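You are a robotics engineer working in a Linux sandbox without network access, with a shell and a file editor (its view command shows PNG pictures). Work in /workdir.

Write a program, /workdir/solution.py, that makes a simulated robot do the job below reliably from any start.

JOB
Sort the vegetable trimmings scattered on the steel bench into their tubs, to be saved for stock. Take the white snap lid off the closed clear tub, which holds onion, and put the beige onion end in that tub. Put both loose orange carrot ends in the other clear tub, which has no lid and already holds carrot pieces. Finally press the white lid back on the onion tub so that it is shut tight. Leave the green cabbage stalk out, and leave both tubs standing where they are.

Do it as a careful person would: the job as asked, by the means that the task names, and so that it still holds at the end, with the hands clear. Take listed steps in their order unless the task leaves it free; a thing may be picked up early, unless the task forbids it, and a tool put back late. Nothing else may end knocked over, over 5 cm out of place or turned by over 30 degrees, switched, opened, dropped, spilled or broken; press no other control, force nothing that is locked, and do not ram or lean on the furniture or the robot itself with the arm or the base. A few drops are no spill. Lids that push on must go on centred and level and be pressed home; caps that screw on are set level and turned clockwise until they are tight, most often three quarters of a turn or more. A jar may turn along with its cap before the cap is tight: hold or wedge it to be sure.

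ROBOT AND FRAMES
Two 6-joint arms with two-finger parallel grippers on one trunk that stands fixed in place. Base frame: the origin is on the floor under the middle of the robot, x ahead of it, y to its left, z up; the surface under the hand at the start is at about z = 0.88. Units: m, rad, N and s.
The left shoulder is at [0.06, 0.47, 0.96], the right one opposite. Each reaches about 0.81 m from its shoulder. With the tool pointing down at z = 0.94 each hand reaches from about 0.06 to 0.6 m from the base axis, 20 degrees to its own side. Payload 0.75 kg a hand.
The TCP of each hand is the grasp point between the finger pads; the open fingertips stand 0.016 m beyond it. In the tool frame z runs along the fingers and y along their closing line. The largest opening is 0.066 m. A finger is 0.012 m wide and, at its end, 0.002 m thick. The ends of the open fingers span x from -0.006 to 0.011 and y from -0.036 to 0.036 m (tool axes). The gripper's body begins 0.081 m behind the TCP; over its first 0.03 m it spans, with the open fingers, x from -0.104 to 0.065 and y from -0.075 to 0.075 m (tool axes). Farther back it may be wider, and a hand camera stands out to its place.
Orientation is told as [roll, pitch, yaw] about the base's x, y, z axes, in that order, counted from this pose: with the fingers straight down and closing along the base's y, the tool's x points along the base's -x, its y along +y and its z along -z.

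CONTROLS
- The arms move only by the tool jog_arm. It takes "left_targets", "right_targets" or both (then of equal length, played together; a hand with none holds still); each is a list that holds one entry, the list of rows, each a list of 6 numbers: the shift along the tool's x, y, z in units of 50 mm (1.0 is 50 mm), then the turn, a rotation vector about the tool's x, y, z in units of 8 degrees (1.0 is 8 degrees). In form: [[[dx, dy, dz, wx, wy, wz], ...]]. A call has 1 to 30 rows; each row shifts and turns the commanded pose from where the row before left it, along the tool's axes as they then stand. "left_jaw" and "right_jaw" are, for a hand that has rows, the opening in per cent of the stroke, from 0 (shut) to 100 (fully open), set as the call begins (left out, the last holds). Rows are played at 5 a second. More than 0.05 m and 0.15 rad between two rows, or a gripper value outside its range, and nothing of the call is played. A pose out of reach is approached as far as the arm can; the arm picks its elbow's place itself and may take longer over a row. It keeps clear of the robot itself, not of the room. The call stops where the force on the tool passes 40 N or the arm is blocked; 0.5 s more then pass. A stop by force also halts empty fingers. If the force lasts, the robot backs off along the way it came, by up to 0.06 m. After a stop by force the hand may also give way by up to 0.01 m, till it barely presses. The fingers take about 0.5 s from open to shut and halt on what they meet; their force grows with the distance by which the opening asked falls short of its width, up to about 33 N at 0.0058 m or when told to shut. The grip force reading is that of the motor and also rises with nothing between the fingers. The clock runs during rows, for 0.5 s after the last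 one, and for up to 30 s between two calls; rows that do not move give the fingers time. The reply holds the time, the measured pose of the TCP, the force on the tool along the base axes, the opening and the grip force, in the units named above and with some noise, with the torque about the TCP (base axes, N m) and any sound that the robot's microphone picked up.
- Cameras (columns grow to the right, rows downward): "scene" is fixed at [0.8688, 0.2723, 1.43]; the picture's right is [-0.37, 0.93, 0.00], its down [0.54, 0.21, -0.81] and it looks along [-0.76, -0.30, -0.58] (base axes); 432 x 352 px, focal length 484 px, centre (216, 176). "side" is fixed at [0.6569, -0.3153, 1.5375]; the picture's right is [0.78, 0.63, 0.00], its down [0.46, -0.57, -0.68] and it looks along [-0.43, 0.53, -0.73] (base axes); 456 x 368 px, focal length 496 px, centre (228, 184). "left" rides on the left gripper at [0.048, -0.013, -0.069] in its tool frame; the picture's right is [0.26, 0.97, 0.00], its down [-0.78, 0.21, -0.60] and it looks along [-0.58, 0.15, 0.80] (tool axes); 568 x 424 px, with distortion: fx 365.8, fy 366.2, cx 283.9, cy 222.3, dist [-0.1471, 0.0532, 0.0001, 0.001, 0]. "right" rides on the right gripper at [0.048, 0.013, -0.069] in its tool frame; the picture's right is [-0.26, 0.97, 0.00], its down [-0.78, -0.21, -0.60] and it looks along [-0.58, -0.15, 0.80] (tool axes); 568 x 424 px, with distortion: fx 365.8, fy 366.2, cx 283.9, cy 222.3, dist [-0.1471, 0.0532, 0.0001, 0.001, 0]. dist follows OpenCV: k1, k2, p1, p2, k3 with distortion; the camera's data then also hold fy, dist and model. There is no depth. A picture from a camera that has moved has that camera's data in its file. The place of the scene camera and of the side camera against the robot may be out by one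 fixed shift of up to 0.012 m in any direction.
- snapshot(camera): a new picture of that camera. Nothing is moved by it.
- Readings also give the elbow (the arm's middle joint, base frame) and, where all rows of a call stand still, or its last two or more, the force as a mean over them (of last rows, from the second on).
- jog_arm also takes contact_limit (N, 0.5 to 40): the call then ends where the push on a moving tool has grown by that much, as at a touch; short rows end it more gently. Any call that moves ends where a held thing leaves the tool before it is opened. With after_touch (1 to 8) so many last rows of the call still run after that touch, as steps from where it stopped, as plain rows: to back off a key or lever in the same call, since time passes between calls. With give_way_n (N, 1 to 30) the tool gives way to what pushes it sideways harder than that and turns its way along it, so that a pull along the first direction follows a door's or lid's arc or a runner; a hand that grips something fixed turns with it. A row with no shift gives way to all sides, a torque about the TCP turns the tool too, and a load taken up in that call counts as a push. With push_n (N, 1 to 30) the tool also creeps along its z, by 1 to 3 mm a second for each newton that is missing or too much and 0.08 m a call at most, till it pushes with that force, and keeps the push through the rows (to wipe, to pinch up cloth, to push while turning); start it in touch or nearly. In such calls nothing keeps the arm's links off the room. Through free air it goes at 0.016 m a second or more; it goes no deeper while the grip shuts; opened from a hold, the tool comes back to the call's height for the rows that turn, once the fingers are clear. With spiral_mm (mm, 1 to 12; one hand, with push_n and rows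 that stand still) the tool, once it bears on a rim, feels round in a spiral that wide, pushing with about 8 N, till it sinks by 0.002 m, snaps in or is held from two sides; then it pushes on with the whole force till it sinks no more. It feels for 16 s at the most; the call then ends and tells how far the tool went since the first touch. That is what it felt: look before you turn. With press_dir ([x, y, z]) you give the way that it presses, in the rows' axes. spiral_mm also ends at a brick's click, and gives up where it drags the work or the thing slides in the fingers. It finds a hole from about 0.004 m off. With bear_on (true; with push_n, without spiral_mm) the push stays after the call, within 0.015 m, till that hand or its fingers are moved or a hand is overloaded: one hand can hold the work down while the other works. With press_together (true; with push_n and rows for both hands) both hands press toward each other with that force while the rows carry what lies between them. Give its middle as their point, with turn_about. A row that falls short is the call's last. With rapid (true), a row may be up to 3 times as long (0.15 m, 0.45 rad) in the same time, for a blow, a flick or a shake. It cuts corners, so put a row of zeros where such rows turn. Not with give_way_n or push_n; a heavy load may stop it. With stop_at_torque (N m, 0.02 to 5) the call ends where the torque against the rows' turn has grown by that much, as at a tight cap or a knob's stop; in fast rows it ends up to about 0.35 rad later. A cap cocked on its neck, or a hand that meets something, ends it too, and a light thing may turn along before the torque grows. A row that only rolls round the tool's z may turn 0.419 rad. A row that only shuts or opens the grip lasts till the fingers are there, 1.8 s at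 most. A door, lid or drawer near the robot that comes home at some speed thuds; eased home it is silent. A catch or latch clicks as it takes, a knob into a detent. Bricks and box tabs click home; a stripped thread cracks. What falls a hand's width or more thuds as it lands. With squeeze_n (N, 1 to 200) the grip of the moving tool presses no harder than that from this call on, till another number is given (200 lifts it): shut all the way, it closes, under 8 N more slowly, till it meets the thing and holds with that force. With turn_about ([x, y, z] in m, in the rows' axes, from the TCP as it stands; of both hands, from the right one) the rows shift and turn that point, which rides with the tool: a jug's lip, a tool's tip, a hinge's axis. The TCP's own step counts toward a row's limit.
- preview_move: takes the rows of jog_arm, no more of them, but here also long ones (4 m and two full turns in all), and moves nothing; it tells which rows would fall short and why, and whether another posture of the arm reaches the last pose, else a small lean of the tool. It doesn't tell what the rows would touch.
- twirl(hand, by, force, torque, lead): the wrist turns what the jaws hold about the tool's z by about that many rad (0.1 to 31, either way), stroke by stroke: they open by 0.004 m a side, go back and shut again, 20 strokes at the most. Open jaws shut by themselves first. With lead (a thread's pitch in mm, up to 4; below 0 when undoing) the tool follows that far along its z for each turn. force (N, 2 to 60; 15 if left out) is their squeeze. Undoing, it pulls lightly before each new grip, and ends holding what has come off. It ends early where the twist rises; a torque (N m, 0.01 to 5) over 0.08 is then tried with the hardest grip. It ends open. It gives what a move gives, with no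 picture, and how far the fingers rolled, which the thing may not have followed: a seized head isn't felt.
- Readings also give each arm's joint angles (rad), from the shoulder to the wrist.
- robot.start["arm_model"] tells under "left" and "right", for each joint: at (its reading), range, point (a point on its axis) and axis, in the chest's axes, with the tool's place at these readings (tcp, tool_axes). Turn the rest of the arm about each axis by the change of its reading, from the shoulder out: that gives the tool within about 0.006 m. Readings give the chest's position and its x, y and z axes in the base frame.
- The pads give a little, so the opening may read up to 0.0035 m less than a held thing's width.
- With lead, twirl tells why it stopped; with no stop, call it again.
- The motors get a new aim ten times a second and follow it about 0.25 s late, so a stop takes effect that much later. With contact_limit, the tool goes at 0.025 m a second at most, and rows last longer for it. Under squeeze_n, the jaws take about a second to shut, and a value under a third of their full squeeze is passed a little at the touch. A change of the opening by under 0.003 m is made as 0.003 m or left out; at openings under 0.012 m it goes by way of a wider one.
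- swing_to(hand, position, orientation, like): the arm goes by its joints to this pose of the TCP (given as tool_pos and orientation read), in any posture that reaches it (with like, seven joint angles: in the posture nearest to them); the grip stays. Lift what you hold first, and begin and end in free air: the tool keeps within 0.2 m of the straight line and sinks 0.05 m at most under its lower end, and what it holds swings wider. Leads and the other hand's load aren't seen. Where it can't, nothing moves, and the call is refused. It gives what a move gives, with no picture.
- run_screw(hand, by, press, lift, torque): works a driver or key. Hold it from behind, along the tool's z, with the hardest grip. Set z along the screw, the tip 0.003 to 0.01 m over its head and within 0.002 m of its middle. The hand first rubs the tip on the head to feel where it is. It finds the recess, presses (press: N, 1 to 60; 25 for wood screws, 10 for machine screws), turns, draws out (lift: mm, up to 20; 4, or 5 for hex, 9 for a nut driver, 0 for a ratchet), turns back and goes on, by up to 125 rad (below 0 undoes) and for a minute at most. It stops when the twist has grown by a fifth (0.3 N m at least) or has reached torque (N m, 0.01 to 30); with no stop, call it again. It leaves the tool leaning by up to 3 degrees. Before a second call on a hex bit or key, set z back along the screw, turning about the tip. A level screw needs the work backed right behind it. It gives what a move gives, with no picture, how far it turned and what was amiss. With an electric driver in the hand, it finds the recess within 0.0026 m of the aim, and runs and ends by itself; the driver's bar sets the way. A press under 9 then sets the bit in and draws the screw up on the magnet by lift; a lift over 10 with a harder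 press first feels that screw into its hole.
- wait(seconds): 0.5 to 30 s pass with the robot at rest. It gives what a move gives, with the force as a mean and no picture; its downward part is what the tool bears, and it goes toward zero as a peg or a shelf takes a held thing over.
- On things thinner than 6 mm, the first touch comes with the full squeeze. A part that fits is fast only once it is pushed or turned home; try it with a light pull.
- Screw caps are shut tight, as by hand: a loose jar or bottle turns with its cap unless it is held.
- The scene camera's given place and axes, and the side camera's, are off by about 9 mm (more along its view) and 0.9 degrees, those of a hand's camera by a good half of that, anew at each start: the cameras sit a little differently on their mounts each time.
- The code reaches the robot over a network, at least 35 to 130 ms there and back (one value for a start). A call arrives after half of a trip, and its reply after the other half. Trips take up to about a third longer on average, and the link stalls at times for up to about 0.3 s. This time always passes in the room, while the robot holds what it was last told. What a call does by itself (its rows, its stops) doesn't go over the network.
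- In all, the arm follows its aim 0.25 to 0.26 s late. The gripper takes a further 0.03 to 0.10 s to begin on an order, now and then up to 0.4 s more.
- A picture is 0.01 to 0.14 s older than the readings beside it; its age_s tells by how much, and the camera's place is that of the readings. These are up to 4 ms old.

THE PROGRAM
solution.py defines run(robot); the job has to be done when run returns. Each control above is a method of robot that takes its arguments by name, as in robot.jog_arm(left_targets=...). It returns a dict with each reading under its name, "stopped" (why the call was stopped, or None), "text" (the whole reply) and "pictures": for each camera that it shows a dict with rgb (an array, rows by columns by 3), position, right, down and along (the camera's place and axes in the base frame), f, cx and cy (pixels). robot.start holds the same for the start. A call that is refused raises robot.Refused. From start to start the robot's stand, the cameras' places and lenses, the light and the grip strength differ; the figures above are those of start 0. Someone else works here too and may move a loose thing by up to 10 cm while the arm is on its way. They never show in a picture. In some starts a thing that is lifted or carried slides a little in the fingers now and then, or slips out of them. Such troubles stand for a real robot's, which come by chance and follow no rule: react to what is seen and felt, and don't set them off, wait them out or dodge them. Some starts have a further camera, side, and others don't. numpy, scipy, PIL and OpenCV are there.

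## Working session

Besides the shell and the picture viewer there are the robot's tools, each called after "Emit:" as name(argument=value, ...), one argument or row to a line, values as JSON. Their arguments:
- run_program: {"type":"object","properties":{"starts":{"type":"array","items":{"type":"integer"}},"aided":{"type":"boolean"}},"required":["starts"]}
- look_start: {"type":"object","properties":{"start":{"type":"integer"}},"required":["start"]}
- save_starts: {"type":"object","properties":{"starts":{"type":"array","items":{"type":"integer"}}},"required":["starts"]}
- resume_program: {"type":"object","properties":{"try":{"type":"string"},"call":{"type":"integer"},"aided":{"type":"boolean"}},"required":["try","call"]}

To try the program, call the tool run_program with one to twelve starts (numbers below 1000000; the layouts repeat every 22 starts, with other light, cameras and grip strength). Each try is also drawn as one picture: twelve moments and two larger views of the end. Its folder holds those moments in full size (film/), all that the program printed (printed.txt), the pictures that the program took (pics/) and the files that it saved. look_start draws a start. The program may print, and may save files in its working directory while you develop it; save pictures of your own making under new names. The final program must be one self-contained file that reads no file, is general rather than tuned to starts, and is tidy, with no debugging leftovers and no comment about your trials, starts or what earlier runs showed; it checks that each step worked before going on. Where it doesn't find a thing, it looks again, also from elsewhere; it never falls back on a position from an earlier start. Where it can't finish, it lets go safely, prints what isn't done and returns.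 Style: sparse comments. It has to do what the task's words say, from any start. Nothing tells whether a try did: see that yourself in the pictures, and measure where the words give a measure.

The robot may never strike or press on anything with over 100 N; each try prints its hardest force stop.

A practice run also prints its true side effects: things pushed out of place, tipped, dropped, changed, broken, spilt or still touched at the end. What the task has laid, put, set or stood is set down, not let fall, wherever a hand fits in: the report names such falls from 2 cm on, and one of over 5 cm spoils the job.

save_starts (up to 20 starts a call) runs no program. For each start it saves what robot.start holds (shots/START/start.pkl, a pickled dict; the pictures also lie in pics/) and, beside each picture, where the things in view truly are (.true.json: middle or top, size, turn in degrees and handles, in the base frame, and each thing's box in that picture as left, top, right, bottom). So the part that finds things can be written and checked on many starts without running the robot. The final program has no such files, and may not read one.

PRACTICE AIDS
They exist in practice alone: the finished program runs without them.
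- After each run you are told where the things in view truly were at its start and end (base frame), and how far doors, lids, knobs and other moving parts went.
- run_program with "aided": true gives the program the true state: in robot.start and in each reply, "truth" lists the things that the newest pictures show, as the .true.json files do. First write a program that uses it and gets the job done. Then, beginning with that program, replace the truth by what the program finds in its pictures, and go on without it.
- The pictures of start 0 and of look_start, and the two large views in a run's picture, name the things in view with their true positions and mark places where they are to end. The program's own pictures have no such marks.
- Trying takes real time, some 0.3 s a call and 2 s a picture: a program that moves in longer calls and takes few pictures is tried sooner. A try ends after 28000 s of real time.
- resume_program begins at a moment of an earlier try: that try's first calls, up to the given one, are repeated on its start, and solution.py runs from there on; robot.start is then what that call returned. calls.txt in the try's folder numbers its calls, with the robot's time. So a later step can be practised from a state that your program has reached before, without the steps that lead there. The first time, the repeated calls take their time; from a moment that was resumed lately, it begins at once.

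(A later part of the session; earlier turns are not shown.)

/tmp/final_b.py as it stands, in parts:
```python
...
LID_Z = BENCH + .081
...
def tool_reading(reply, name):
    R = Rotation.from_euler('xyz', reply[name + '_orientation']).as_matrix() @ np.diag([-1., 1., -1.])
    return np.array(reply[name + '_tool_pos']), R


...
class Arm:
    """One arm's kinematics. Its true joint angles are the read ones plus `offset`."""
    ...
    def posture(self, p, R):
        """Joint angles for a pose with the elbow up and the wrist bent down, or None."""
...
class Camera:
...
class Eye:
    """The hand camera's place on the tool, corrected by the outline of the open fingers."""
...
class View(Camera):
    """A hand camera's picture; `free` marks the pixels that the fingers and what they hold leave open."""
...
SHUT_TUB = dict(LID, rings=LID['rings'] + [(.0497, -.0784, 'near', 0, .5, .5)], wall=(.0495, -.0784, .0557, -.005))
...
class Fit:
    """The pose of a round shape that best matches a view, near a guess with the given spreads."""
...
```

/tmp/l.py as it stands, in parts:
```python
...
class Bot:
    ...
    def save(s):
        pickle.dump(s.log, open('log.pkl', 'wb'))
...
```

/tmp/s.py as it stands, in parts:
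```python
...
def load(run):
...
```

Emit:
run_program(
  starts=[210,211,212,213,214,215,216,217,218,219,220,221],
)

```text
start 210: the program ran to its end; ended at 420 s after 246 calls; force stops 0; side effects: none; picture: runs/047_start210/film.png
truly, at the start (base frame, m): food tub middle [0.45, -0.02, 0.921], turned 90.0 degrees; onion end middle [0.349, 0.059, 0.89], turned 90.0 degrees; carrot end middle [0.352, 0.153, 0.889], turned 91.0 degrees; food tub middle [0.45, 0.24, 0.921], turned 90.0 degrees; carrot end middle [0.455, 0.11, 0.888], turned 91.0 degrees; food tub lid middle [0.45, -0.02, 0.961], turned 90.0 degrees; ramekin middle [0.41, -0.16, 0.9], turned 90.0 degrees; peeled onion half middle [0.424, -0.02, 0.895], turned 90.0 degrees; peeled onion half middle [0.463, -0.043, 0.895], turned 90.0 degrees; old carrot piece middle [0.437, 0.238, 0.892], turned 101.0 degrees; peeled onion half middle [0.463, 0.002, 0.895], turned 90.0 degrees; old carrot piece middle [0.469, 0.246, 0.893], turned 101.0 degrees; cabbage stalk middle [0.371, 0.36, 0.89], turned 90.0 degrees; table spoon middle [0.623, 0.25, 0.885], turned -179.0 degrees; fork middle [0.627, 0.205, 0.885], turned 178.0 degrees
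truly, at the end (base frame, m): food tub middle [0.393, -0.036, 0.921], turned 66.0 degrees; onion end middle [0.396, -0.043, 0.909], turned 142.0 degrees; carrot end middle [0.459, 0.219, 0.901], turned 74.0 degrees; food tub middle [0.456, 0.241, 0.921], turned 90.0 degrees; carrot end middle [0.455, 0.261, 0.894], turned 103.0 degrees; cabbage stalk middle [0.371, 0.36, 0.89], turned 90.0 degrees; old carrot piece middle [0.434, 0.237, 0.892], turned 111.0 degrees; old carrot piece middle [0.48, 0.246, 0.893], turned 93.0 degrees; ramekin middle [0.41, -0.16, 0.9], turned 90.0 degrees; sponge middle [0.59, 0.44, 0.896]; table spoon middle [0.621, 0.34, 0.885], turned -177.0 degrees; food tub lid middle [0.393, -0.036, 0.961], turned 71.0 degrees; table spoon middle [0.623, 0.25, 0.885], turned -179.0 degrees; fork middle [0.637, 0.295, 0.885], turned -177.0 degrees; peeled onion half middle [0.395, -0.062, 0.895], turned 66.0 degrees; fork middle [0.627, 0.205, 0.885], turned 178.0 degrees

start 211: the program ran to its end; ended at 352 s after 202 calls; force stops 0; side effects: none; picture: runs/047_start211/film.png
truly, at the start (base frame, m): food tub middle [0.4, -0.02, 0.921], turned 90.0 degrees; onion end middle [0.299, 0.059, 0.89], turned 90.0 degrees; carrot end middle [0.302, 0.153, 0.889], turned 91.0 degrees; food tub middle [0.4, 0.24, 0.921], turned 90.0 degrees; carrot end middle [0.405, 0.11, 0.888], turned 91.0 degrees; food tub lid middle [0.4, -0.02, 0.961], turned 90.0 degrees; ramekin middle [0.36, -0.16, 0.9], turned 90.0 degrees; peeled onion half middle [0.374, -0.02, 0.895], turned 90.0 degrees; peeled onion half middle [0.413, -0.043, 0.895], turned 90.0 degrees; old carrot piece middle [0.387, 0.238, 0.892], turned 101.0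 degrees; peeled onion half middle [0.413, 0.002, 0.895], turned 90.0 degrees; old carrot piece middle [0.419, 0.246, 0.893], turned 101.0 degrees; cabbage stalk middle [0.321, 0.36, 0.89], turned 90.0 degrees; table spoon middle [0.573, 0.25, 0.885], turned -179.0 degrees; fork middle [0.577, 0.205, 0.885], turned 178.0 degrees; table spoon middle [0.571, 0.34, 0.885], turned -177.0 degrees
truly, at the end (base frame, m): food tub middle [0.397, -0.025, 0.921], turned 97.0 degrees; onion end middle [0.398, -0.031, 0.911], turned 130.0 degrees; carrot end middle [0.402, 0.218, 0.905], turned 72.0 degrees; food tub middle [0.4, 0.241, 0.921], turned 90.0 degrees; carrot end middle [0.398, 0.263, 0.895], turned 114.0 degrees; cabbage stalk middle [0.321, 0.36, 0.89], turned 90.0 degrees; old carrot piece middle [0.381, 0.237, 0.892], turned 102.0 degrees; old carrot piece middle [0.42, 0.243, 0.893], turned 90.0 degrees; ramekin middle [0.36, -0.16, 0.9], turned 90.0 degrees; sponge middle [0.54, 0.44, 0.896]; table spoon middle [0.571, 0.34, 0.885], turned -177.0 degrees; table spoon middle [0.573, 0.25, 0.885], turned -179.0 degrees; fork middle [0.587, 0.295, 0.885], turned -177.0 degrees; fork middle [0.577, 0.205, 0.885], turned 178.0 degrees; dinner plate middle [0.6, -0.26, 0.892], turned 90.0 degrees; food tub lid middle [0.397, -0.025, 0.961], turned 101.0 degrees

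start 212: the program ran to its end; ended at 318 s after 200 calls; force stops 0; side effects: none; picture: runs/047_start212/film.png
truly, at the start (base frame, m): food tub middle [0.4, 0.03, 0.921], turned 90.0 degrees; onion end middle [0.299, 0.109, 0.89], turned 90.0 degrees; carrot end middle [0.302, 0.203, 0.889], turned 91.0 degrees; food tub middle [0.4, 0.29, 0.921], turned 90.0 degrees; carrot end middle [0.405, 0.16, 0.888], turned 91.0 degrees; food tub lid middle [0.4, 0.03, 0.961], turned 90.0 degrees; old carrot piece middle [0.387, 0.288, 0.892], turned 101.0 degrees; old carrot piece middle [0.419, 0.296, 0.893], turned 101.0 degrees; peeled onion half middle [0.374, 0.03, 0.895], turned 90.0 degrees; cabbage stalk middle [0.321, 0.41, 0.89], turned 90.0 degrees; peeled onion half middle [0.413, 0.007, 0.895], turned 90.0 degrees; table spoon middle [0.573, 0.3, 0.885], turned -179.0 degrees; fork middle [0.577, 0.255, 0.885], turned 178.0 degrees; ramekin middle [0.36, -0.11, 0.9], turned 90.0 degrees; fork middle [0.587, 0.345, 0.885], turned -177.0 degrees; table spoon middle [0.571, 0.39, 0.885], turned -177.0 degrees
truly, at the end (base frame, m): food tub middle [0.401, 0.022, 0.921], turned 97.0 degrees; onion end middle [0.422, 0.014, 0.911], turned 140.0 degrees; carrot end middle [0.405, 0.267, 0.903], turned 72.0 degrees; food tub middle [0.4, 0.29, 0.921], turned 90.0 degrees; carrot end middle [0.405, 0.312, 0.895], turned 98.0 degrees; cabbage stalk middle [0.321, 0.41, 0.89], turned 90.0 degrees; old carrot piece middle [0.384, 0.287, 0.892], turned 102.0 degrees; old carrot piece middle [0.425, 0.293, 0.894], turned 88.0 degrees; sponge middle [0.54, 0.49, 0.896]; table spoon middle [0.571, 0.39, 0.885], turned -177.0 degrees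; table spoon middle [0.573, 0.3, 0.885], turned -179.0 degrees; ramekin middle [0.36, -0.11, 0.9], turned 90.0 degrees; fork middle [0.587, 0.345, 0.885], turned -177.0 degrees; fork middle [0.577, 0.255, 0.885], turned 178.0 degrees; food tub lid middle [0.401, 0.022, 0.961], turned 98.0 degrees; dinner plate middle [0.6, -0.21, 0.892], turned 90.0 degrees

start 213: the program ran to its end; ended at 417 s after 247 calls; force stops 0; side effects: none; picture: runs/047_start213/film.png
truly, at the start (base frame, m): food tub middle [0.45, -0.02, 0.921], turned 90.0 degrees; onion end middle [0.349, 0.059, 0.89], turned 90.0 degrees; carrot end middle [0.352, 0.153, 0.889], turned 91.0 degrees; food tub middle [0.45, 0.24, 0.921], turned 90.0 degrees; carrot end middle [0.455, 0.11, 0.888], turned 91.0 degrees; food tub lid middle [0.45, -0.02, 0.961], turned 90.0 degrees; ramekin middle [0.41, -0.16, 0.9], turned 90.0 degrees; peeled onion half middle [0.424, -0.02, 0.895], turned 90.0 degrees; old carrot piece middle [0.437, 0.238, 0.892], turned 101.0 degrees; peeled onion half middle [0.463, 0.002, 0.895], turned 90.0 degrees; old carrot piece middle [0.469, 0.246, 0.893], turned 101.0 degrees; cabbage stalk middle [0.371, 0.36, 0.89], turned 90.0 degrees; table spoon middle [0.623, 0.25, 0.885], turned -179.0 degrees; fork middle [0.627, 0.205, 0.885], turned 178.0 degrees
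truly, at the end (base frame, m): food tub middle [0.441, -0.008, 0.921], turned 96.0 degrees; onion end middle [0.445, -0.014, 0.91], turned 108.0 degrees; carrot end middle [0.455, 0.22, 0.904], turned 100.0 degrees; food tub middle [0.45, 0.24, 0.921], turned 90.0 degrees; carrot end middle [0.454, 0.261, 0.894], turned 105.0 degrees; cabbage stalk middle [0.371, 0.36, 0.89], turned 90.0 degrees; old carrot piece middle [0.433, 0.237, 0.892], turned 107.0 degrees; old carrot piece middle [0.479, 0.241, 0.893], turned 93.0 degrees; ramekin middle [0.41, -0.16, 0.9], turned 90.0 degrees; sponge middle [0.59, 0.44, 0.896]; table spoon middle [0.621, 0.34, 0.885], turned -177.0 degrees; table spoon middle [0.623, 0.25, 0.885], turned -179.0 degrees; fork middle [0.637, 0.295, 0.885], turned -177.0 degrees; fork middle [0.627, 0.205, 0.885], turned 178.0 degrees; food tub lid middle [0.441, -0.008, 0.961], turned 99.0 degrees; wiping cloth middle [0.601, 0.6, 0.883], its own corners [[0.658, 0.56, 0.881], [0.659, 0.565, 0.883], [0.658, 0.567, 0.884], [0.656, 0.562, 0.887]], 27% lying open

start 214: the program ran to its end; ended at 335 s after 208 calls; force stops 0; side effects: none; picture: runs/047_start214/film.png
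truly, at the start (base frame, m): food tub middle [0.4, -0.02, 0.921], turned 90.0 degrees; onion end middle [0.299, 0.059, 0.89], turned 90.0 degrees; carrot end middle [0.302, 0.153, 0.889], turned 91.0 degrees; food tub middle [0.4, 0.24, 0.921], turned 90.0 degrees; carrot end middle [0.405, 0.11, 0.888], turned 91.0 degrees; old carrot piece middle [0.387, 0.238, 0.892], turned 101.0 degrees; old carrot piece middle [0.419, 0.246, 0.893], turned 101.0 degrees; food tub lid middle [0.4, -0.02, 0.961], turned 90.0 degrees; cabbage stalk middle [0.321, 0.36, 0.89], turned 90.0 degrees; peeled onion half middle [0.413, 0.002, 0.895], turned 90.0 degrees; peeled onion half middle [0.374, -0.02, 0.895], turned 90.0 degrees; table spoon middle [0.573, 0.25, 0.885], turned -179.0 degrees; fork middle [0.577, 0.205, 0.885], turned 178.0 degrees; table spoon middle [0.571, 0.34, 0.885], turned -177.0 degrees; fork middle [0.587, 0.295, 0.885], turned -177.0 degrees; ramekin middle [0.36, -0.16, 0.9], turned 90.0 degrees
truly, at the end (base frame, m): food tub middle [0.402, -0.022, 0.921], turned 97.0 degrees; onion end middle [0.403, -0.03, 0.911], turned 118.0 degrees; carrot end middle [0.414, 0.257, 0.909], turned 67.0 degrees; food tub middle [0.4, 0.24, 0.921], turned 90.0 degrees; carrot end middle [0.408, 0.219, 0.899], turned 95.0 degrees; cabbage stalk middle [0.321, 0.36, 0.89], turned 90.0 degrees; old carrot piece middle [0.386, 0.238, 0.892], turned 98.0 degrees; old carrot piece middle [0.42, 0.248, 0.893], turned 104.0 degrees; ramekin middle [0.36, -0.16, 0.9], turned 90.0 degrees; sponge middle [0.54, 0.44, 0.896]; table spoon middle [0.571, 0.34, 0.885], turned -177.0 degrees; table spoon middle [0.573, 0.25, 0.885], turned -179.0 degrees; fork middle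 [0.587, 0.295, 0.885], turned -177.0 degrees; food tub lid middle [0.402, -0.022, 0.961], turned 98.0 degrees; dinner plate middle [0.6, -0.26, 0.892], turned 90.0 degrees; fork middle [0.577, 0.205, 0.885], turned 178.0 degrees

start 215: the program ran to its end; ended at 322 s after 191 calls; force stops 0; side effects: none; picture: runs/047_start215/film.png
truly, at the start (base frame, m): food tub middle [0.4, 0.03, 0.921], turned 90.0 degrees; onion end middle [0.299, 0.109, 0.89], turned 90.0 degrees; carrot end middle [0.302, 0.203, 0.889], turned 91.0 degrees; food tub middle [0.4, 0.29, 0.921], turned 90.0 degrees; carrot end middle [0.405, 0.16, 0.888], turned 91.0 degrees; food tub lid middle [0.4, 0.03, 0.961], turned 90.0 degrees; old carrot piece middle [0.387, 0.288, 0.892], turned 101.0 degrees; old carrot piece middle [0.419, 0.296, 0.893], turned 101.0 degrees; peeled onion half middle [0.374, 0.03, 0.895], turned 90.0 degrees; cabbage stalk middle [0.321, 0.41, 0.89], turned 90.0 degrees; peeled onion half middle [0.413, 0.007, 0.895], turned 90.0 degrees; table spoon middle [0.573, 0.3, 0.885], turned -179.0 degrees; fork middle [0.577, 0.255, 0.885], turned 178.0 degrees; ramekin middle [0.36, -0.11, 0.9], turned 90.0 degrees; fork middle [0.587, 0.345, 0.885], turned -177.0 degrees; table spoon middle [0.571, 0.39, 0.885], turned -177.0 degrees
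truly, at the end (base frame, m): food tub middle [0.398, 0.025, 0.921], turned 97.0 degrees; onion end middle [0.395, 0.002, 0.909], turned 113.0 degrees; carrot end middle [0.412, 0.309, 0.908], turned 71.0 degrees; food tub middle [0.4, 0.29, 0.921], turned 90.0 degrees; carrot end middle [0.404, 0.271, 0.9], turned 111.0 degrees; cabbage stalk middle [0.321, 0.41, 0.89], turned 90.0 degrees; old carrot piece middle [0.381, 0.287, 0.892], turned 100.0 degrees; old carrot piece middle [0.418, 0.296, 0.893], turned 99.0 degrees; sponge middle [0.54, 0.49, 0.896]; table spoon middle [0.571, 0.39, 0.885], turned -177.0 degrees; table spoon middle [0.573, 0.3, 0.885], turned -179.0 degrees; ramekin middle [0.36, -0.11, 0.9], turned 90.0 degrees; fork middle [0.587, 0.345, 0.885], turned -177.0 degrees; fork middle [0.577, 0.255, 0.885], turned 178.0 degrees; food tub lid middle [0.398, 0.025, 0.961], turned 98.0 degrees; dinner plate middle [0.6, -0.21, 0.892], turned 90.0 degrees

start 216: the program ran to its end; ended at 314 s after 190 calls; force stops 0; side effects: none; picture: runs/047_start216/film.png
truly, at the start (base frame, m): food tub middle [0.45, -0.02, 0.921], turned 90.0 degrees; onion end middle [0.349, 0.059, 0.89], turned 90.0 degrees; carrot end middle [0.352, 0.153, 0.889], turned 91.0 degrees; food tub middle [0.45, 0.24, 0.921], turned 90.0 degrees; carrot end middle [0.455, 0.11, 0.888], turned 91.0 degrees; food tub lid middle [0.45, -0.02, 0.961], turned 90.0 degrees; ramekin middle [0.41, -0.16, 0.9], turned 90.0 degrees; peeled onion half middle [0.424, -0.02, 0.895], turned 90.0 degrees; old carrot piece middle [0.437, 0.238, 0.892], turned 101.0 degrees; old carrot piece middle [0.469, 0.246, 0.893], turned 101.0 degrees;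 cabbage stalk middle [0.371, 0.36, 0.89], turned 90.0 degrees
truly, at the end (base frame, m): food tub middle [0.456, -0.023, 0.921], turned 97.0 degrees; onion end middle [0.456, -0.026, 0.91], turned 148.0 degrees; carrot end middle [0.453, 0.264, 0.904], turned 67.0 degrees; food tub middle [0.45, 0.24, 0.921], turned 90.0 degrees; carrot end middle [0.456, 0.22, 0.901], turned 111.0 degrees; cabbage stalk middle [0.371, 0.36, 0.89], turned 90.0 degrees; old carrot piece middle [0.435, 0.238, 0.892], turned 97.0 degrees; old carrot piece middle [0.469, 0.247, 0.893], turned 97.0 degrees; ramekin middle [0.41, -0.16, 0.9], turned 90.0 degrees; table spoon middle [0.621, 0.34, 0.885], turned -177.0 degrees; table spoon middle [0.623, 0.25, 0.885], turned -179.0 degrees; fork middle [0.637, 0.295, 0.885], turned -177.0 degrees; food tub lid middle [0.456, -0.023, 0.961], turned 95.0 degrees; fork middle [0.627, 0.205, 0.885], turned 178.0 degrees

start 217: the program ran to its end; ended at 411 s after 240 calls; force stops 0; side effects: none; picture: runs/047_start217/film.png
truly, at the start (base frame, m): food tub middle [0.4, -0.02, 0.921], turned 90.0 degrees; onion end middle [0.299, 0.059, 0.89], turned 90.0 degrees; carrot end middle [0.302, 0.153, 0.889], turned 91.0 degrees; food tub middle [0.4, 0.24, 0.921], turned 90.0 degrees; carrot end middle [0.405, 0.11, 0.888], turned 91.0 degrees; food tub lid middle [0.4, -0.02, 0.961], turned 90.0 degrees; peeled onion half middle [0.374, -0.02, 0.895], turned 90.0 degrees; old carrot piece middle [0.387, 0.238, 0.892], turned 101.0 degrees; ramekin middle [0.36, -0.16, 0.9], turned 90.0 degrees; peeled onion half middle [0.413, -0.043, 0.895], turned 90.0 degrees; old carrot piece middle [0.419,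 0.246, 0.893], turned 101.0 degrees; peeled onion half middle [0.413, 0.002, 0.895], turned 90.0 degrees; cabbage stalk middle [0.321, 0.36, 0.89], turned 90.0 degrees; table spoon middle [0.573, 0.25, 0.885], turned -179.0 degrees; fork middle [0.577, 0.205, 0.885], turned 178.0 degrees; table spoon middle [0.571, 0.34, 0.885], turned -177.0 degrees
truly, at the end (base frame, m): food tub middle [0.401, -0.028, 0.921], turned 97.0 degrees; onion end middle [0.404, -0.034, 0.911], turned 132.0 degrees; carrot end middle [0.404, 0.247, 0.91], turned 67.0 degrees; food tub middle [0.399, 0.243, 0.921], turned 89.0 degrees; carrot end middle [0.402, 0.269, 0.897], turned -9.0 degrees; cabbage stalk middle [0.321, 0.36, 0.89], turned 90.0 degrees; old carrot piece middle [0.385, 0.239, 0.892], turned 101.0 degrees; old carrot piece middle [0.416, 0.247, 0.893], turned 89.0 degrees; sponge middle [0.54, 0.44, 0.896]; ramekin middle [0.36, -0.16, 0.9], turned 90.0 degrees; table spoon middle [0.571, 0.34, 0.885], turned -177.0 degrees; table spoon middle [0.573, 0.25, 0.885], turned -179.0 degrees; fork middle [0.587, 0.295, 0.885], turned -177.0 degrees; fork middle [0.577, 0.205, 0.885], turned 178.0 degrees; food tub lid middle [0.401, -0.028, 0.961], turned 95.0 degrees; dinner plate middle [0.6, -0.26, 0.892], turned 90.0 degrees

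start 218: the program ran to its end; ended at 315 s after 193 calls; force stops 0; side effects: none; picture: runs/047_start218/film.png
truly, at the start (base frame, m): food tub middle [0.4, 0.03, 0.921], turned 90.0 degrees; onion end middle [0.299, 0.109, 0.89], turned 90.0 degrees; carrot end middle [0.302, 0.203, 0.889], turned 91.0 degrees; food tub middle [0.4, 0.29, 0.921], turned 90.0 degrees; carrot end middle [0.405, 0.16, 0.888], turned 91.0 degrees; food tub lid middle [0.4, 0.03, 0.961], turned 90.0 degrees; ramekin middle [0.36, -0.11, 0.9], turned 90.0 degrees; old carrot piece middle [0.387, 0.288, 0.892], turned 101.0 degrees; old carrot piece middle [0.419, 0.296, 0.893], turned 101.0 degrees; peeled onion half middle [0.413, 0.052, 0.895], turned 90.0 degrees; cabbage stalk middle [0.321, 0.41, 0.89], turned 90.0 degrees; table spoon middle [0.573, 0.3, 0.885], turned -179.0 degrees; fork middle [0.577, 0.255, 0.885], turned 178.0 degrees; fork middle [0.587, 0.345, 0.885], turned -177.0 degrees; table spoon middle [0.571, 0.39, 0.885], turned -177.0 degrees; dinner plate middle [0.6, -0.21, 0.892], turned 90.0 degrees
truly, at the end (base frame, m): food tub middle [0.404, 0.016, 0.921], turned 95.0 degrees; onion end middle [0.4, -0.006, 0.908], turned 102.0 degrees; carrot end middle [0.406, 0.269, 0.902], turned 76.0 degrees; food tub middle [0.4, 0.291, 0.921], turned 90.0 degrees; carrot end middle [0.406, 0.313, 0.894], turned 106.0 degrees; cabbage stalk middle [0.321, 0.41, 0.89], turned 90.0 degrees; old carrot piece middle [0.386, 0.288, 0.892], turned 101.0 degrees; old carrot piece middle [0.429, 0.294, 0.894], turned 89.0 degrees; table spoon middle [0.571, 0.39, 0.885], turned -177.0 degrees; table spoon middle [0.573, 0.3,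 0.885], turned -179.0 degrees; fork middle [0.587, 0.345, 0.885], turned -177.0 degrees; ramekin middle [0.36, -0.11, 0.9], turned 90.0 degrees; fork middle [0.577, 0.255, 0.885], turned 178.0 degrees; food tub lid middle [0.404, 0.016, 0.961], turned 100.0 degrees; dinner plate middle [0.6, -0.21, 0.892], turned 90.0 degrees; peeled onion half middle [0.415, 0.04, 0.895], turned 95.0 degrees

start 219: the program ran to its end; ended at 346 s after 205 calls; force stops 0; side effects: none; picture: runs/047_start219/film.png
truly, at the start (base frame, m): food tub middle [0.45, -0.02, 0.921], turned 90.0 degrees; onion end middle [0.349, 0.059, 0.89], turned 90.0 degrees; carrot end middle [0.352, 0.153, 0.889], turned 91.0 degrees; food tub middle [0.45, 0.24, 0.921], turned 90.0 degrees; carrot end middle [0.455, 0.11, 0.888], turned 91.0 degrees; food tub lid middle [0.45, -0.02, 0.961], turned 90.0 degrees; old carrot piece middle [0.437, 0.238, 0.892], turned 101.0 degrees; ramekin middle [0.41, -0.16, 0.9], turned 90.0 degrees; peeled onion half middle [0.424, -0.02, 0.895], turned 90.0 degrees; old carrot piece middle [0.469, 0.246, 0.893], turned 101.0 degrees; cabbage stalk middle [0.371, 0.36, 0.89], turned 90.0 degrees; peeled onion half middle [0.463, 0.002, 0.895], turned 90.0 degrees; table spoon middle [0.623, 0.25, 0.885], turned -179.0 degrees; fork middle [0.627, 0.205, 0.885], turned 178.0 degrees; table spoon middle [0.621, 0.34, 0.885], turned -177.0 degrees; fork middle [0.637, 0.295, 0.885], turned -177.0 degrees
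truly, at the end (base frame, m): food tub middle [0.452, -0.03, 0.921], turned 97.0 degrees; onion end middle [0.455, -0.036, 0.91], turned 148.0 degrees; carrot end middle [0.457, 0.237, 0.915], turned 93.0 degrees; food tub middle [0.449, 0.241, 0.921], turned 90.0 degrees; carrot end middle [0.448, 0.264, 0.894], turned 121.0 degrees; cabbage stalk middle [0.371, 0.36, 0.89], turned 90.0 degrees; old carrot piece middle [0.432, 0.236, 0.892], turned 110.0 degrees; old carrot piece middle [0.473, 0.24, 0.893], turned 86.0 degrees; ramekin middle [0.41, -0.16, 0.9], turned 90.0 degrees; sponge middle [0.59, 0.44, 0.896]; table spoon middle [0.621, 0.34, 0.885], turned -177.0 degrees; table spoon middle [0.623, 0.25, 0.885], turned -179.0 degrees; fork middle [0.637, 0.295, 0.885], turned -177.0 degrees; food tub lid middle [0.452, -0.03, 0.961], turned 92.0 degrees; fork middle [0.627, 0.205, 0.885], turned 178.0 degrees

start 220: the program ran to its end; ended at 366 s after 217 calls; force stops 0; side effects: none; picture: runs/047_start220/film.png
truly, at the start (base frame, m): food tub middle [0.45, -0.02, 0.921], turned 90.0 degrees; onion end middle [0.349, 0.059, 0.89], turned 90.0 degrees; carrot end middle [0.352, 0.153, 0.889], turned 91.0 degrees; food tub middle [0.45, 0.24, 0.921], turned 90.0 degrees; carrot end middle [0.455, 0.11, 0.888], turned 91.0 degrees; food tub lid middle [0.45, -0.02, 0.961], turned 90.0 degrees; ramekin middle [0.41, -0.16, 0.9], turned 90.0 degrees; peeled onion half middle [0.424, -0.02, 0.895], turned 90.0 degrees; old carrot piece middle [0.437, 0.238, 0.892], turned 101.0 degrees; peeled onion half middle [0.463, 0.002, 0.895], turned 90.0 degrees; old carrot piece middle [0.469, 0.246, 0.893], turned 101.0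 degrees; cabbage stalk middle [0.371, 0.36, 0.89], turned 90.0 degrees; table spoon middle [0.623, 0.25, 0.885], turned -179.0 degrees; fork middle [0.627, 0.205, 0.885], turned 178.0 degrees
truly, at the end (base frame, m): food tub middle [0.446, -0.026, 0.921], turned 99.0 degrees; onion end middle [0.45, -0.035, 0.911], turned 132.0 degrees; carrot end middle [0.456, 0.241, 0.913], turned 72.0 degrees; food tub middle [0.45, 0.24, 0.921], turned 90.0 degrees; carrot end middle [0.45, 0.273, 0.897], turned 165.0 degrees; cabbage stalk middle [0.371, 0.36, 0.89], turned 90.0 degrees; old carrot piece middle [0.437, 0.238, 0.892], turned 101.0 degrees; old carrot piece middle [0.465, 0.246, 0.893], turned 94.0 degrees; ramekin middle [0.41, -0.16, 0.9], turned 90.0 degrees; table spoon middle [0.621, 0.34, 0.885], turned -177.0 degrees; table spoon middle [0.623, 0.25, 0.885], turned -179.0 degrees; fork middle [0.637, 0.295, 0.885], turned -177.0 degrees; food tub lid middle [0.446, -0.026, 0.961], turned 100.0 degrees; fork middle [0.627, 0.205, 0.885], turned 178.0 degrees; dinner plate middle [0.65, -0.26, 0.892], turned 90.0 degrees; peeled onion half middle [0.422, -0.034, 0.895], turned 104.0 degrees

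start 221: the program ran to its end; ended at 339 s after 198 calls; force stops 0; side effects: none; picture: runs/047_start221/film.png
truly, at the start (base frame, m): food tub middle [0.4, -0.02, 0.921], turned 90.0 degrees; onion end middle [0.299, 0.059, 0.89], turned 90.0 degrees; carrot end middle [0.301, 0.153, 0.889], turned 91.0 degrees; food tub middle [0.4, 0.24, 0.921], turned 90.0 degrees; carrot end middle [0.405, 0.111, 0.888], turned 91.0 degrees; food tub lid middle [0.4, -0.02, 0.961], turned 90.0 degrees; ramekin middle [0.36, -0.16, 0.9], turned 90.0 degrees; peeled onion half middle [0.374, -0.02, 0.895], turned 90.0 degrees; peeled onion half middle [0.413, -0.042, 0.895], turned 90.0 degrees; peeled onion half middle [0.413, 0.003, 0.895], turned 90.0 degrees; old carrot piece middle [0.387, 0.238, 0.892], turned 101.0 degrees; old carrot piece middle [0.419, 0.246, 0.893], turned 101.0 degrees; cabbage stalk middle [0.32, 0.36, 0.89], turned 90.0 degrees; fork middle [0.576, 0.205, 0.885], turned 178.0 degrees; table spoon middle [0.572, 0.25, 0.885], turned -179.0 degrees; fork middle [0.587, 0.295, 0.885], turned -177.0 degrees
truly, at the end (base frame, m): food tub middle [0.4, -0.023, 0.921], turned 97.0 degrees; onion end middle [0.403, -0.033, 0.911], turned 118.0 degrees; carrot end middle [0.409, 0.236, 0.918], turned 102.0 degrees; food tub middle [0.4, 0.241, 0.921], turned 90.0 degrees; carrot end middle [0.4, 0.262, 0.899], turned 106.0 degrees; cabbage stalk middle [0.32, 0.36, 0.89], turned 90.0 degrees; old carrot piece middle [0.386, 0.238, 0.892], turned 102.0 degrees; old carrot piece middle [0.417, 0.247, 0.893], turned 91.0 degrees; ramekin middle [0.36, -0.16, 0.9], turned 90.0 degrees; table spoon middle [0.571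, 0.34, 0.885], turned -177.0 degrees; table spoon middle [0.572, 0.25, 0.885], turned -179.0 degrees; fork middle [0.587, 0.295, 0.885], turned -177.0 degrees; dinner plate middle [0.6, -0.26, 0.892], turned 90.0 degrees; fork middle [0.576, 0.205, 0.885], turned 178.0 degrees; food tub lid middle [0.4, -0.023, 0.961], turned 98.0 degrees; peeled onion half middle [0.414, -0.046, 0.895], turned 100.0 degrees
```

```bash
cd /workdir; cmp solution.py /tmp/final_b.py && echo same; for d in runs/047_*; do echo $d $(cat $d/printed.txt); done; sed -n 36,100p runs/047_start210/calls.txt | awk '{printf "%s:%s%s ", $1,$2,($4=="snapshot"?"S":"")}'; echo; ls runs/047_start210/pics | grep png | tr '\n' ' ' | cut -c1-900
```

```text
same
runs/047_start210
runs/047_start211
runs/047_start212
runs/047_start213
runs/047_start214
runs/047_start215
runs/047_start216
runs/047_start217
runs/047_start218
runs/047_start219
runs/047_start220
runs/047_start221
36:65.9 37:66.0S 38:68.1 39:69.5 40:69.6S 41:70.5S 42:72.9 43:74.1 44:75.3 45:76.7 46:78.0 47:80.8 48:82.2 49:82.3S 50:83.2S 51:85.2 52:86.4 53:87.7 54:89.2 55:90.4 56:93.4 57:94.8 58:95.0S 59:95.8S 60:97.8 61:99.3 62:103.1 63:104.3 64:105.7 65:109.3 66:112.3 67:112.4S 68:115.6 69:115.8S 70:118.7 71:118.8S 72:123.7 73:123.8S 74:127.5 75:130.8 76:130.9S 77:134.1 78:134.2S 79:141.4 80:141.5S 81:145.1 82:147.9 83:148.0S 84:150.5 85:150.6S 86:153.2 87:153.2S 88:155.8 89:158.6 90:158.7S 91:161.3 92:161.4S 93:164.1 94:164.2S 95:166.8 96:168.2 97:168.3S 98:169.2S 99:171.3 100:172.5 
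000_left.png 000_right.png 000_scene.png 000_side.png 004_left.png 006_left.png 009_left.png 011_left.png 015_right.png 018_right.png 021_right.png 025_left.png 027_left.png 030_left.png 034_right.png 036_right.png 038_right.png 042_left.png 045_left.png 047_left.png 051_right.png 052_left.png 062_right.png 063_left.png 073_right.png 074_left.png 085_left.png 087_left.png 090_left.png 092_left.png 096_right.png 098_right.png 101_right.png 104_right.png 107_right.png 109_right.png 113_left.png 115_left.png 117_left.png 121_right.png 122_left.png 131_right.png 132_left.png 152_left.png 154_left.png 156_left.png 158_left.png 160_left.png 163_left.png 171_left.png 178_left.png 181_left.png 183_left.png 185_left.png 187_left.png 189_left.png 197_left.png 205_left.png 207_left.png 209_left.png 212_left.png 220_left.png 227_left.png 229_left.png 232_left.png 234_left.png 236_left.png 238_left.p
```

View /workdir/runs/047_start210/film.png

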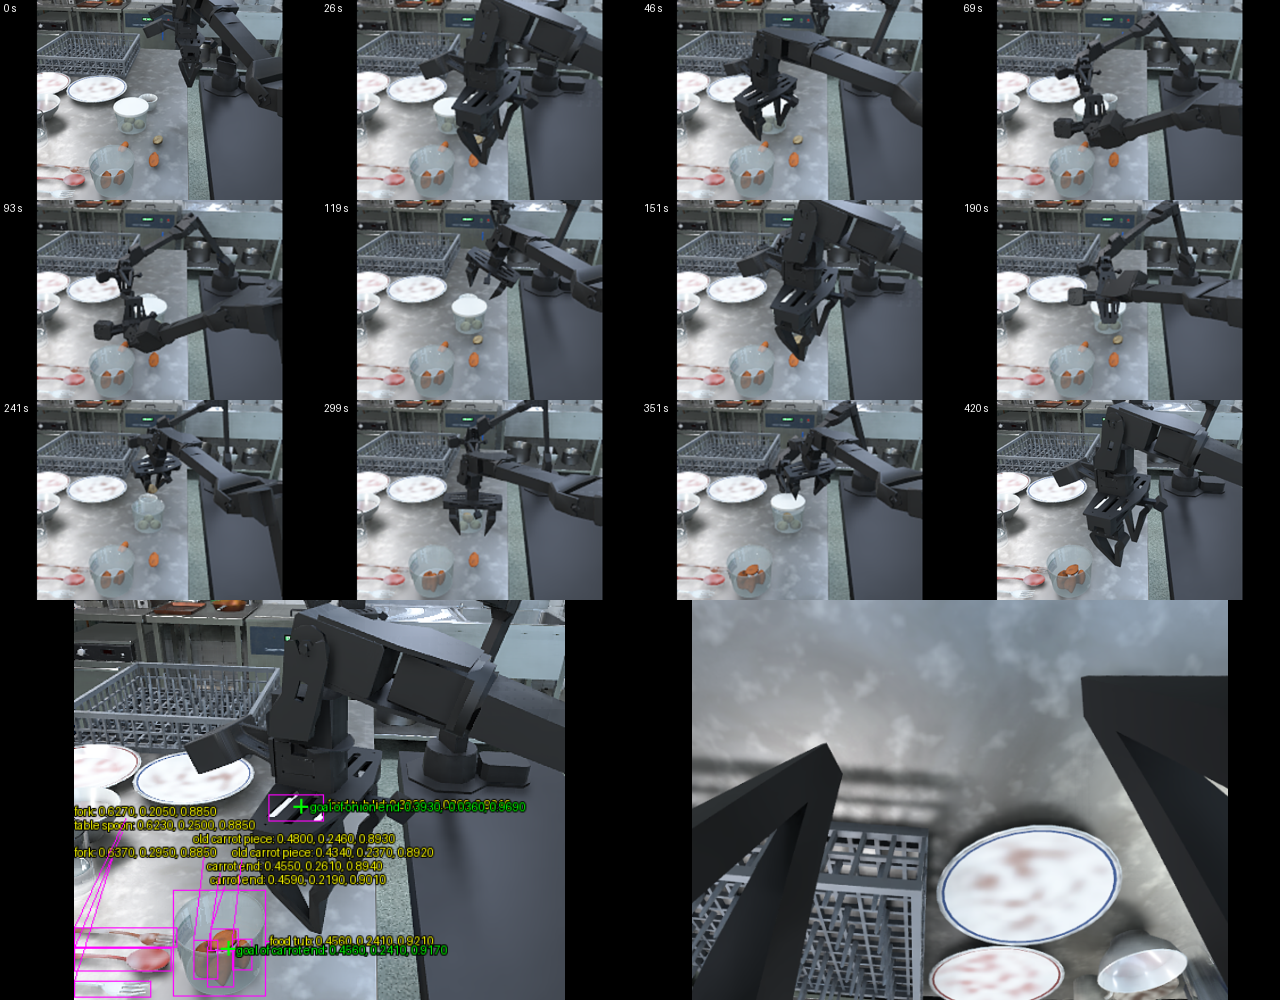

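```bash
cd /workdir; python3 - <<'E'
from PIL import Image, ImageDraw
import glob
rows=[('047_start210',['051_right','062_right','073_right']),('047_start210',['052_left','063_left','074_left'])]
im=Image.new('RGB',(3*426,2*318))
for j,(r,ns) in enumerate(rows):
    for i,n in enumerate(ns):
        x=Image.open(f'runs/{r}/pics/{n}.png').convert('RGB').resize((426,318)); ImageDraw.Draw(x).text((5,5),n,fill='red'); im.paste(x,(i*426,j*318))
im.save('/tmp/v.png')
E
for s in 213 217; do sed -n 36,125p runs/047_start$s/calls.txt | awk '{printf "%s", ($4=="snapshot"?"S":".")}'; echo; done; for d in runs/047_*; do echo -n "${d#runs/047_start} "; sed -n 39,400p $d/calls.txt | awk '{printf "%s", ($4=="snapshot"?"S":".")}' | cut -c1-110; echo; done | grep .
```

```text
.S..SS.......SS.......SS......SS.......S.S.S.S..S.S.S..S.S.S..S.S.S..SS.......SS..........
.S..SS.......SS.......SS.......SS................S.S.S.S.S.S......S......S.S.S.S.S.S......
210 .SS.......SS.......SS.......S.S.S.S..S.S.S..S.S.S..S.S.S..SS.......SS................S.S.S.S.S.S......S......S
211 .SS.......SS.......SS.......SS................S.S.S.S......S......S.S.S.S.S.S......S......S.S.S.S......S......
212 .SS.......SS.......SS................S.S.S.S......S......S.S.S.S.S.S.S......S......S.S.S.S.S.S......S......S.S
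213 .SS.......SS.......SS......SS.......S.S.S.S..S.S.S..S.S.S..S.S.S..SS.......SS................S.S.S......S.....
214 .SS.......SS.......SS.......SS................S.S.S.S.S.S......S......S.S.S.S.S.S......S......S.S.S.S......S..
215 .SS.......SS................S.S.S.S......S......S.S.S.S.S.S.S......S......S.S.S.S.S.S......S......S.S.S.S.S.S.
216 .SS.......SS.......SS................S.S.S......S.....S.S.S.S.S.S......S......S.S.S.S......S......S.S.S.S.S.S.
217 .SS.......SS.......SS.......SS................S.S.S.S.S.S......S......S.S.S.S.S.S........S......S.S.S......S..
218 .SS.......SS................S.S.S.S......S......S.S.S.S.S.S.S......S......S.S.S.S.S.S.S......S......S.S.S.S.S.
219 .SS.......SS.......SS................S.S.S......S.....S.S.S.S.S.S......S......S.S.S.S......S......S.S.S.S.S.S.
220 .SS.......SS.......SS.......SS................S.S.S......S.....S.S.S.S.S.S......S......S.S.S.S.S.S......S.....
221 .SS.......SS.......SS................S.S.S.S.S.S......S......S.S.S.S.S.S......S......S.S.S.S......S......S.S.S
```

View /tmp/v.png

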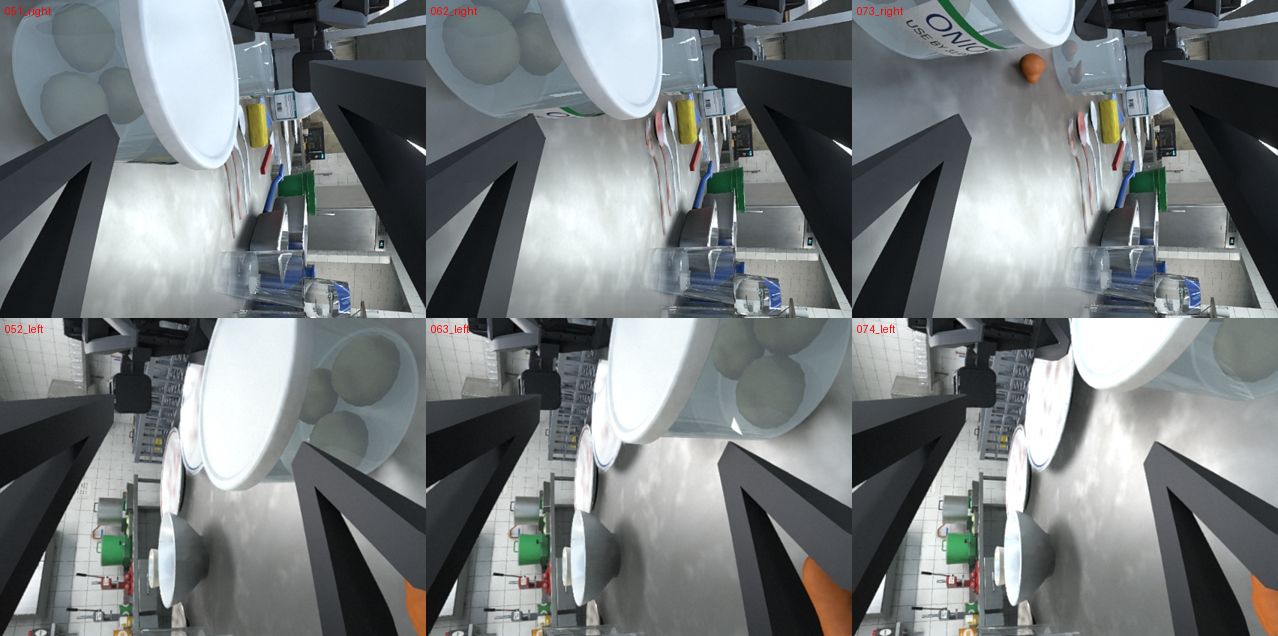

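```bash
cd /workdir; python3 - <<'E'
import glob,pickle,numpy as np
for g in ('041','043','044','046'):
    out=[]
    for d in sorted(glob.glob(f'runs/{g}*')):
        log=pickle.load(open(d+'/log.pkl','rb'))
        T=[t for n,k,r in log for t in r.get('truth',[]) if t['name']=='food tub' and t['centre'][1]<.12]
        key=[k for k in T[0] if 'turn' in k or 'yaw' in k][0]
        out.append(T[-1][key])
    print(g,out)
E
cat > /tmp/near.py <<'E'
import sys,json,glob,numpy as np,cv2,types
from PIL import Image
note=lambda *a:None
exec(''.join(open(f).read() for f in sorted(glob.glob('/workdir/src/[a-w]_*.py'))))
import pickle
start=pickle.load(open('/workdir/runs/044_start207/log.pkl','rb'))[0][2]
def pic(run,n):
    j=json.load(open(f'/workdir/runs/{run}/pics/{n}.json')); j=j.get('camera',j) if isinstance(j.get('camera'),dict) else j
    j['rgb']=np.array(Image.open(f'/workdir/runs/{run}/pics/{n}.png').convert('RGB')); return j
def view(run,n):
    name=n.split('_')[1]; arm=Arm(start,name); j=pic(run,n); c=Camera(j)
    c0=Camera(start['pictures'][name]); p,R=tool_reading(start,name); p0,R0=R.T@(c0.p-p),R.T@c0.R
    R=c.R@R0.T; p=c.p-R@p0
    arm.eye=Eye(j,p,R); arm.read=arm.posture(p,R); return View(j,arm)
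for run,ns in (('047_start210',['051_right','062_right','073_right']),('047_start210',['052_left','063_left','074_left'])):
    v=view(run,ns[0]); c=Fit(v,SHUT_TUB,np.array([.45,-.02,LID_Z]),.02,.05).centre
    for n in ns:
        v=view(run,n)
        for sp,ts in (([.005,.005,.002],.012),([.012,.012,.002],.012),([.02,.02,.002],.012)):
            f=Fit(v,SHUT_TUB,c,sp,ts); print(n,sp[0],((f.centre-c)*1000).round(1),round(f.share,2),len(f.points),f.good)
E
python3 /tmp/near.py
```

```text
041 [89.0, 88.0, 89.0, 89.0, 88.0, 89.0, 89.0, 88.0]
043 [89.0, 89.0, 89.0]
044 [87.0, 88.0]
046 [97.0, 97.0, 97.0, 97.0, 96.0, 93.0]
051_right 0.005 [0. 0. 0.] 0.94 67 True
051_right 0.012 [ 0.  0. -0.] 0.94 67 True
051_right 0.02 [0. 0. 0.] 0.94 67 True
062_right 0.005 [-12.7   3.6   0.1] 0.6 37 True
062_right 0.012 [-25.8 -12.7   0.5] 0.98 51 True
062_right 0.02 [-25.8 -12.7   0.5] 0.98 51 True
073_right 0.005 [-4.7  6.1 -0.5] 0.5 31 False
073_right 0.012 [-5.6 23.   0.3] 0.51 33 False
073_right 0.02 [-10.9  28.8   1.7] 0.52 34 False
052_left 0.005 [-0.  0. -0.] 0.93 69 True
052_left 0.012 [-0.  0. -0.] 0.93 69 True
052_left 0.02 [-0.  0. -0.] 0.93 69 True
063_left 0.005 [ 2.3 -2.2  3.5] 0.57 42 False
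063_left 0.012 [6.9 4.6 3.2] 0.65 51 True
063_left 0.02 [ 2.2 -2.1  3.5] 0.59 44 True
074_left 0.005 [ 3.2 -0.6 -1.1] 0.36 27 False
074_left 0.012 [ 30.4 -28.3   4.7] 0.57 49 False
074_left 0.02 [-49.9 -28.7  -5.1] 0.77 34 True
```

```bash
cd /workdir; python3 - <<'E'
import glob,re,numpy as np
rows=[]
for d in sorted(glob.glob('runs/03[2-9]*')+glob.glob('runs/04*')):
    try: L=open(d+'/trace.txt').read().split('\n')
    except: continue
    for l in L:
        if l.strip().startswith('near'):
            v=[np.array([float(x) for x in u.split(',')]) for u in re.findall(r'array\(\[([^\]]*)\]',l)]
            s=[float(x) for x in re.findall(r'float64\(([\d.]+)\)',l)]
            if len(v)==4: rows.append((min(s),max(s),np.hypot(*(v[0]-v[2])[:2]),np.hypot(*v[0][:2]),d[5:]))
rows=sorted(set(rows)); print(len(rows))
for r in rows[:14]: print(np.round(r[:4],2),r[4])
print('disagreement top',sorted(np.round([r[2] for r in rows if r[0]>.7],1))[-8:])
print(np.percentile([r[0] for r in rows],[5,10,25,50]))
E
grep -n "def reach_rim" -A 42 src/g_job.py | head -60
```

```text
204
[ 0.35  0.52 16.    9.41] 045_start204
[0.38 0.49 9.21 0.81] 045_start16
[0.38 0.5  4.85 4.98] 045_start207
[0.75 0.94 1.87 1.22] 041_start103
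[0.77 0.9  1.96 1.79] 033_start103
[0.77 0.98 4.48 1.93] 045_start12
[0.78 0.97 1.8  2.51] 046_start18
[0.8  0.96 2.42 1.77] 045_start204
[0.81 0.91 5.31 5.55] 032_start13
[0.81 0.96 1.24 3.45] 032_start16
[0.81 0.97 1.53 2.77] 032_start15
[0.82 0.91 0.94 3.22] 033_start103
[0.82 0.91 3.45 2.82] 041_start21
[0.82 0.98 0.1  2.09] 041_start20
disagreement top [np.float64(4.1), np.float64(4.4), np.float64(4.5), np.float64(4.6), np.float64(4.6), np.float64(4.7), np.float64(5.3), np.float64(7.6)]
[0.8115 0.833  0.87   0.89  ]
144:    def reach_rim(self, arm):
145-        """Brings a fingertip up to the skirt; returns the lid's middle as this hand sees it, or None."""
146-        centre, fits = self.tubs['onion'], []
147-        self.travel(arm, *self.rim_pose(arm, centre, *STAND_OFF[1:4]), jaw=OPEN)
148-        for spread, r, dz, dip in ((.018, .105, .05, 22), (.007, .085, .02, 15), (.004, .072, -.005, 14)):
149-            fit = Fit(self.look(arm), SHUT_TUB, centre, spread, 3.5 * spread)
150-            note('side', ((fit.centre - centre) * 1000).round(1), np.degrees(fit.tilt).round(1), round(fit.share, 2), len(fit.points))
151-            if not fit.good or apart(fit.centre, centre) > 2.5 * spread:
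152-                return None
153-            fits.append(fit)
154-            centre = calibrate(self.arms, self.sightings + [fits])[-1]
155-            self.move(arm, *self.rim_pose(arm, centre, r, dz, dip), step=.015)
156-        self.sightings.append(fits)
157-        return centre
158-
159-    def reach_both_sides(self):
160-        self.choose_sides()
161-        centres = {}
162-        for arm in (self.right, self.left):
163-            centres[arm] = self.reach_rim(arm)
164-            if centres[arm] is None:
165-                return None
166-        return self.beside_rim(centres)
167-
168-    def beside_rim(self, centres):
169-        """Holds both fingertips just off the skirt and finds the lid afresh; None if it is not there."""
170-        self.along_rim(centres, (4, .072, -.008, 14, 0), free=True)
171-        fits = {arm: Fit(self.look(arm), SHUT_TUB, centre, [.005, .005, .002], .012) for arm, centre in centres.items()}
172-        note('near', [(((f.centre - centres[a]) * 1000).round(1), round(f.share, 2), np.degrees(Fit(f.view, LID, f.centre, .003, .05).tilt).round(1)) for a, f in fits.items()])
173-        if all(fit.good and apart(fit.centre, centres[arm]) < .016 for arm, fit in fits.items()):
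174-            self.tubs['onion'] = at_height(fits[self.left].centre, LID_Z)
175-            return {arm: fit.centre for arm, fit in fits.items()}
176-        return None
177-
178-    def leave_rim(self):
179-        for arm in self.arms:
180-            if arm.pose()[0][2] < RIM + .06:
181-                self.shift(arm, -inward(arm) * .016, step=.006, jaw=OPEN)
182-                self.shift(arm, UP * .09)
183-            self.park(arm)
184-
185-    def pry(self, centres, push):
186-        """The lower fingertips hold the wall just under the skirt, and a turn of the wrists levers the lid up."""
```

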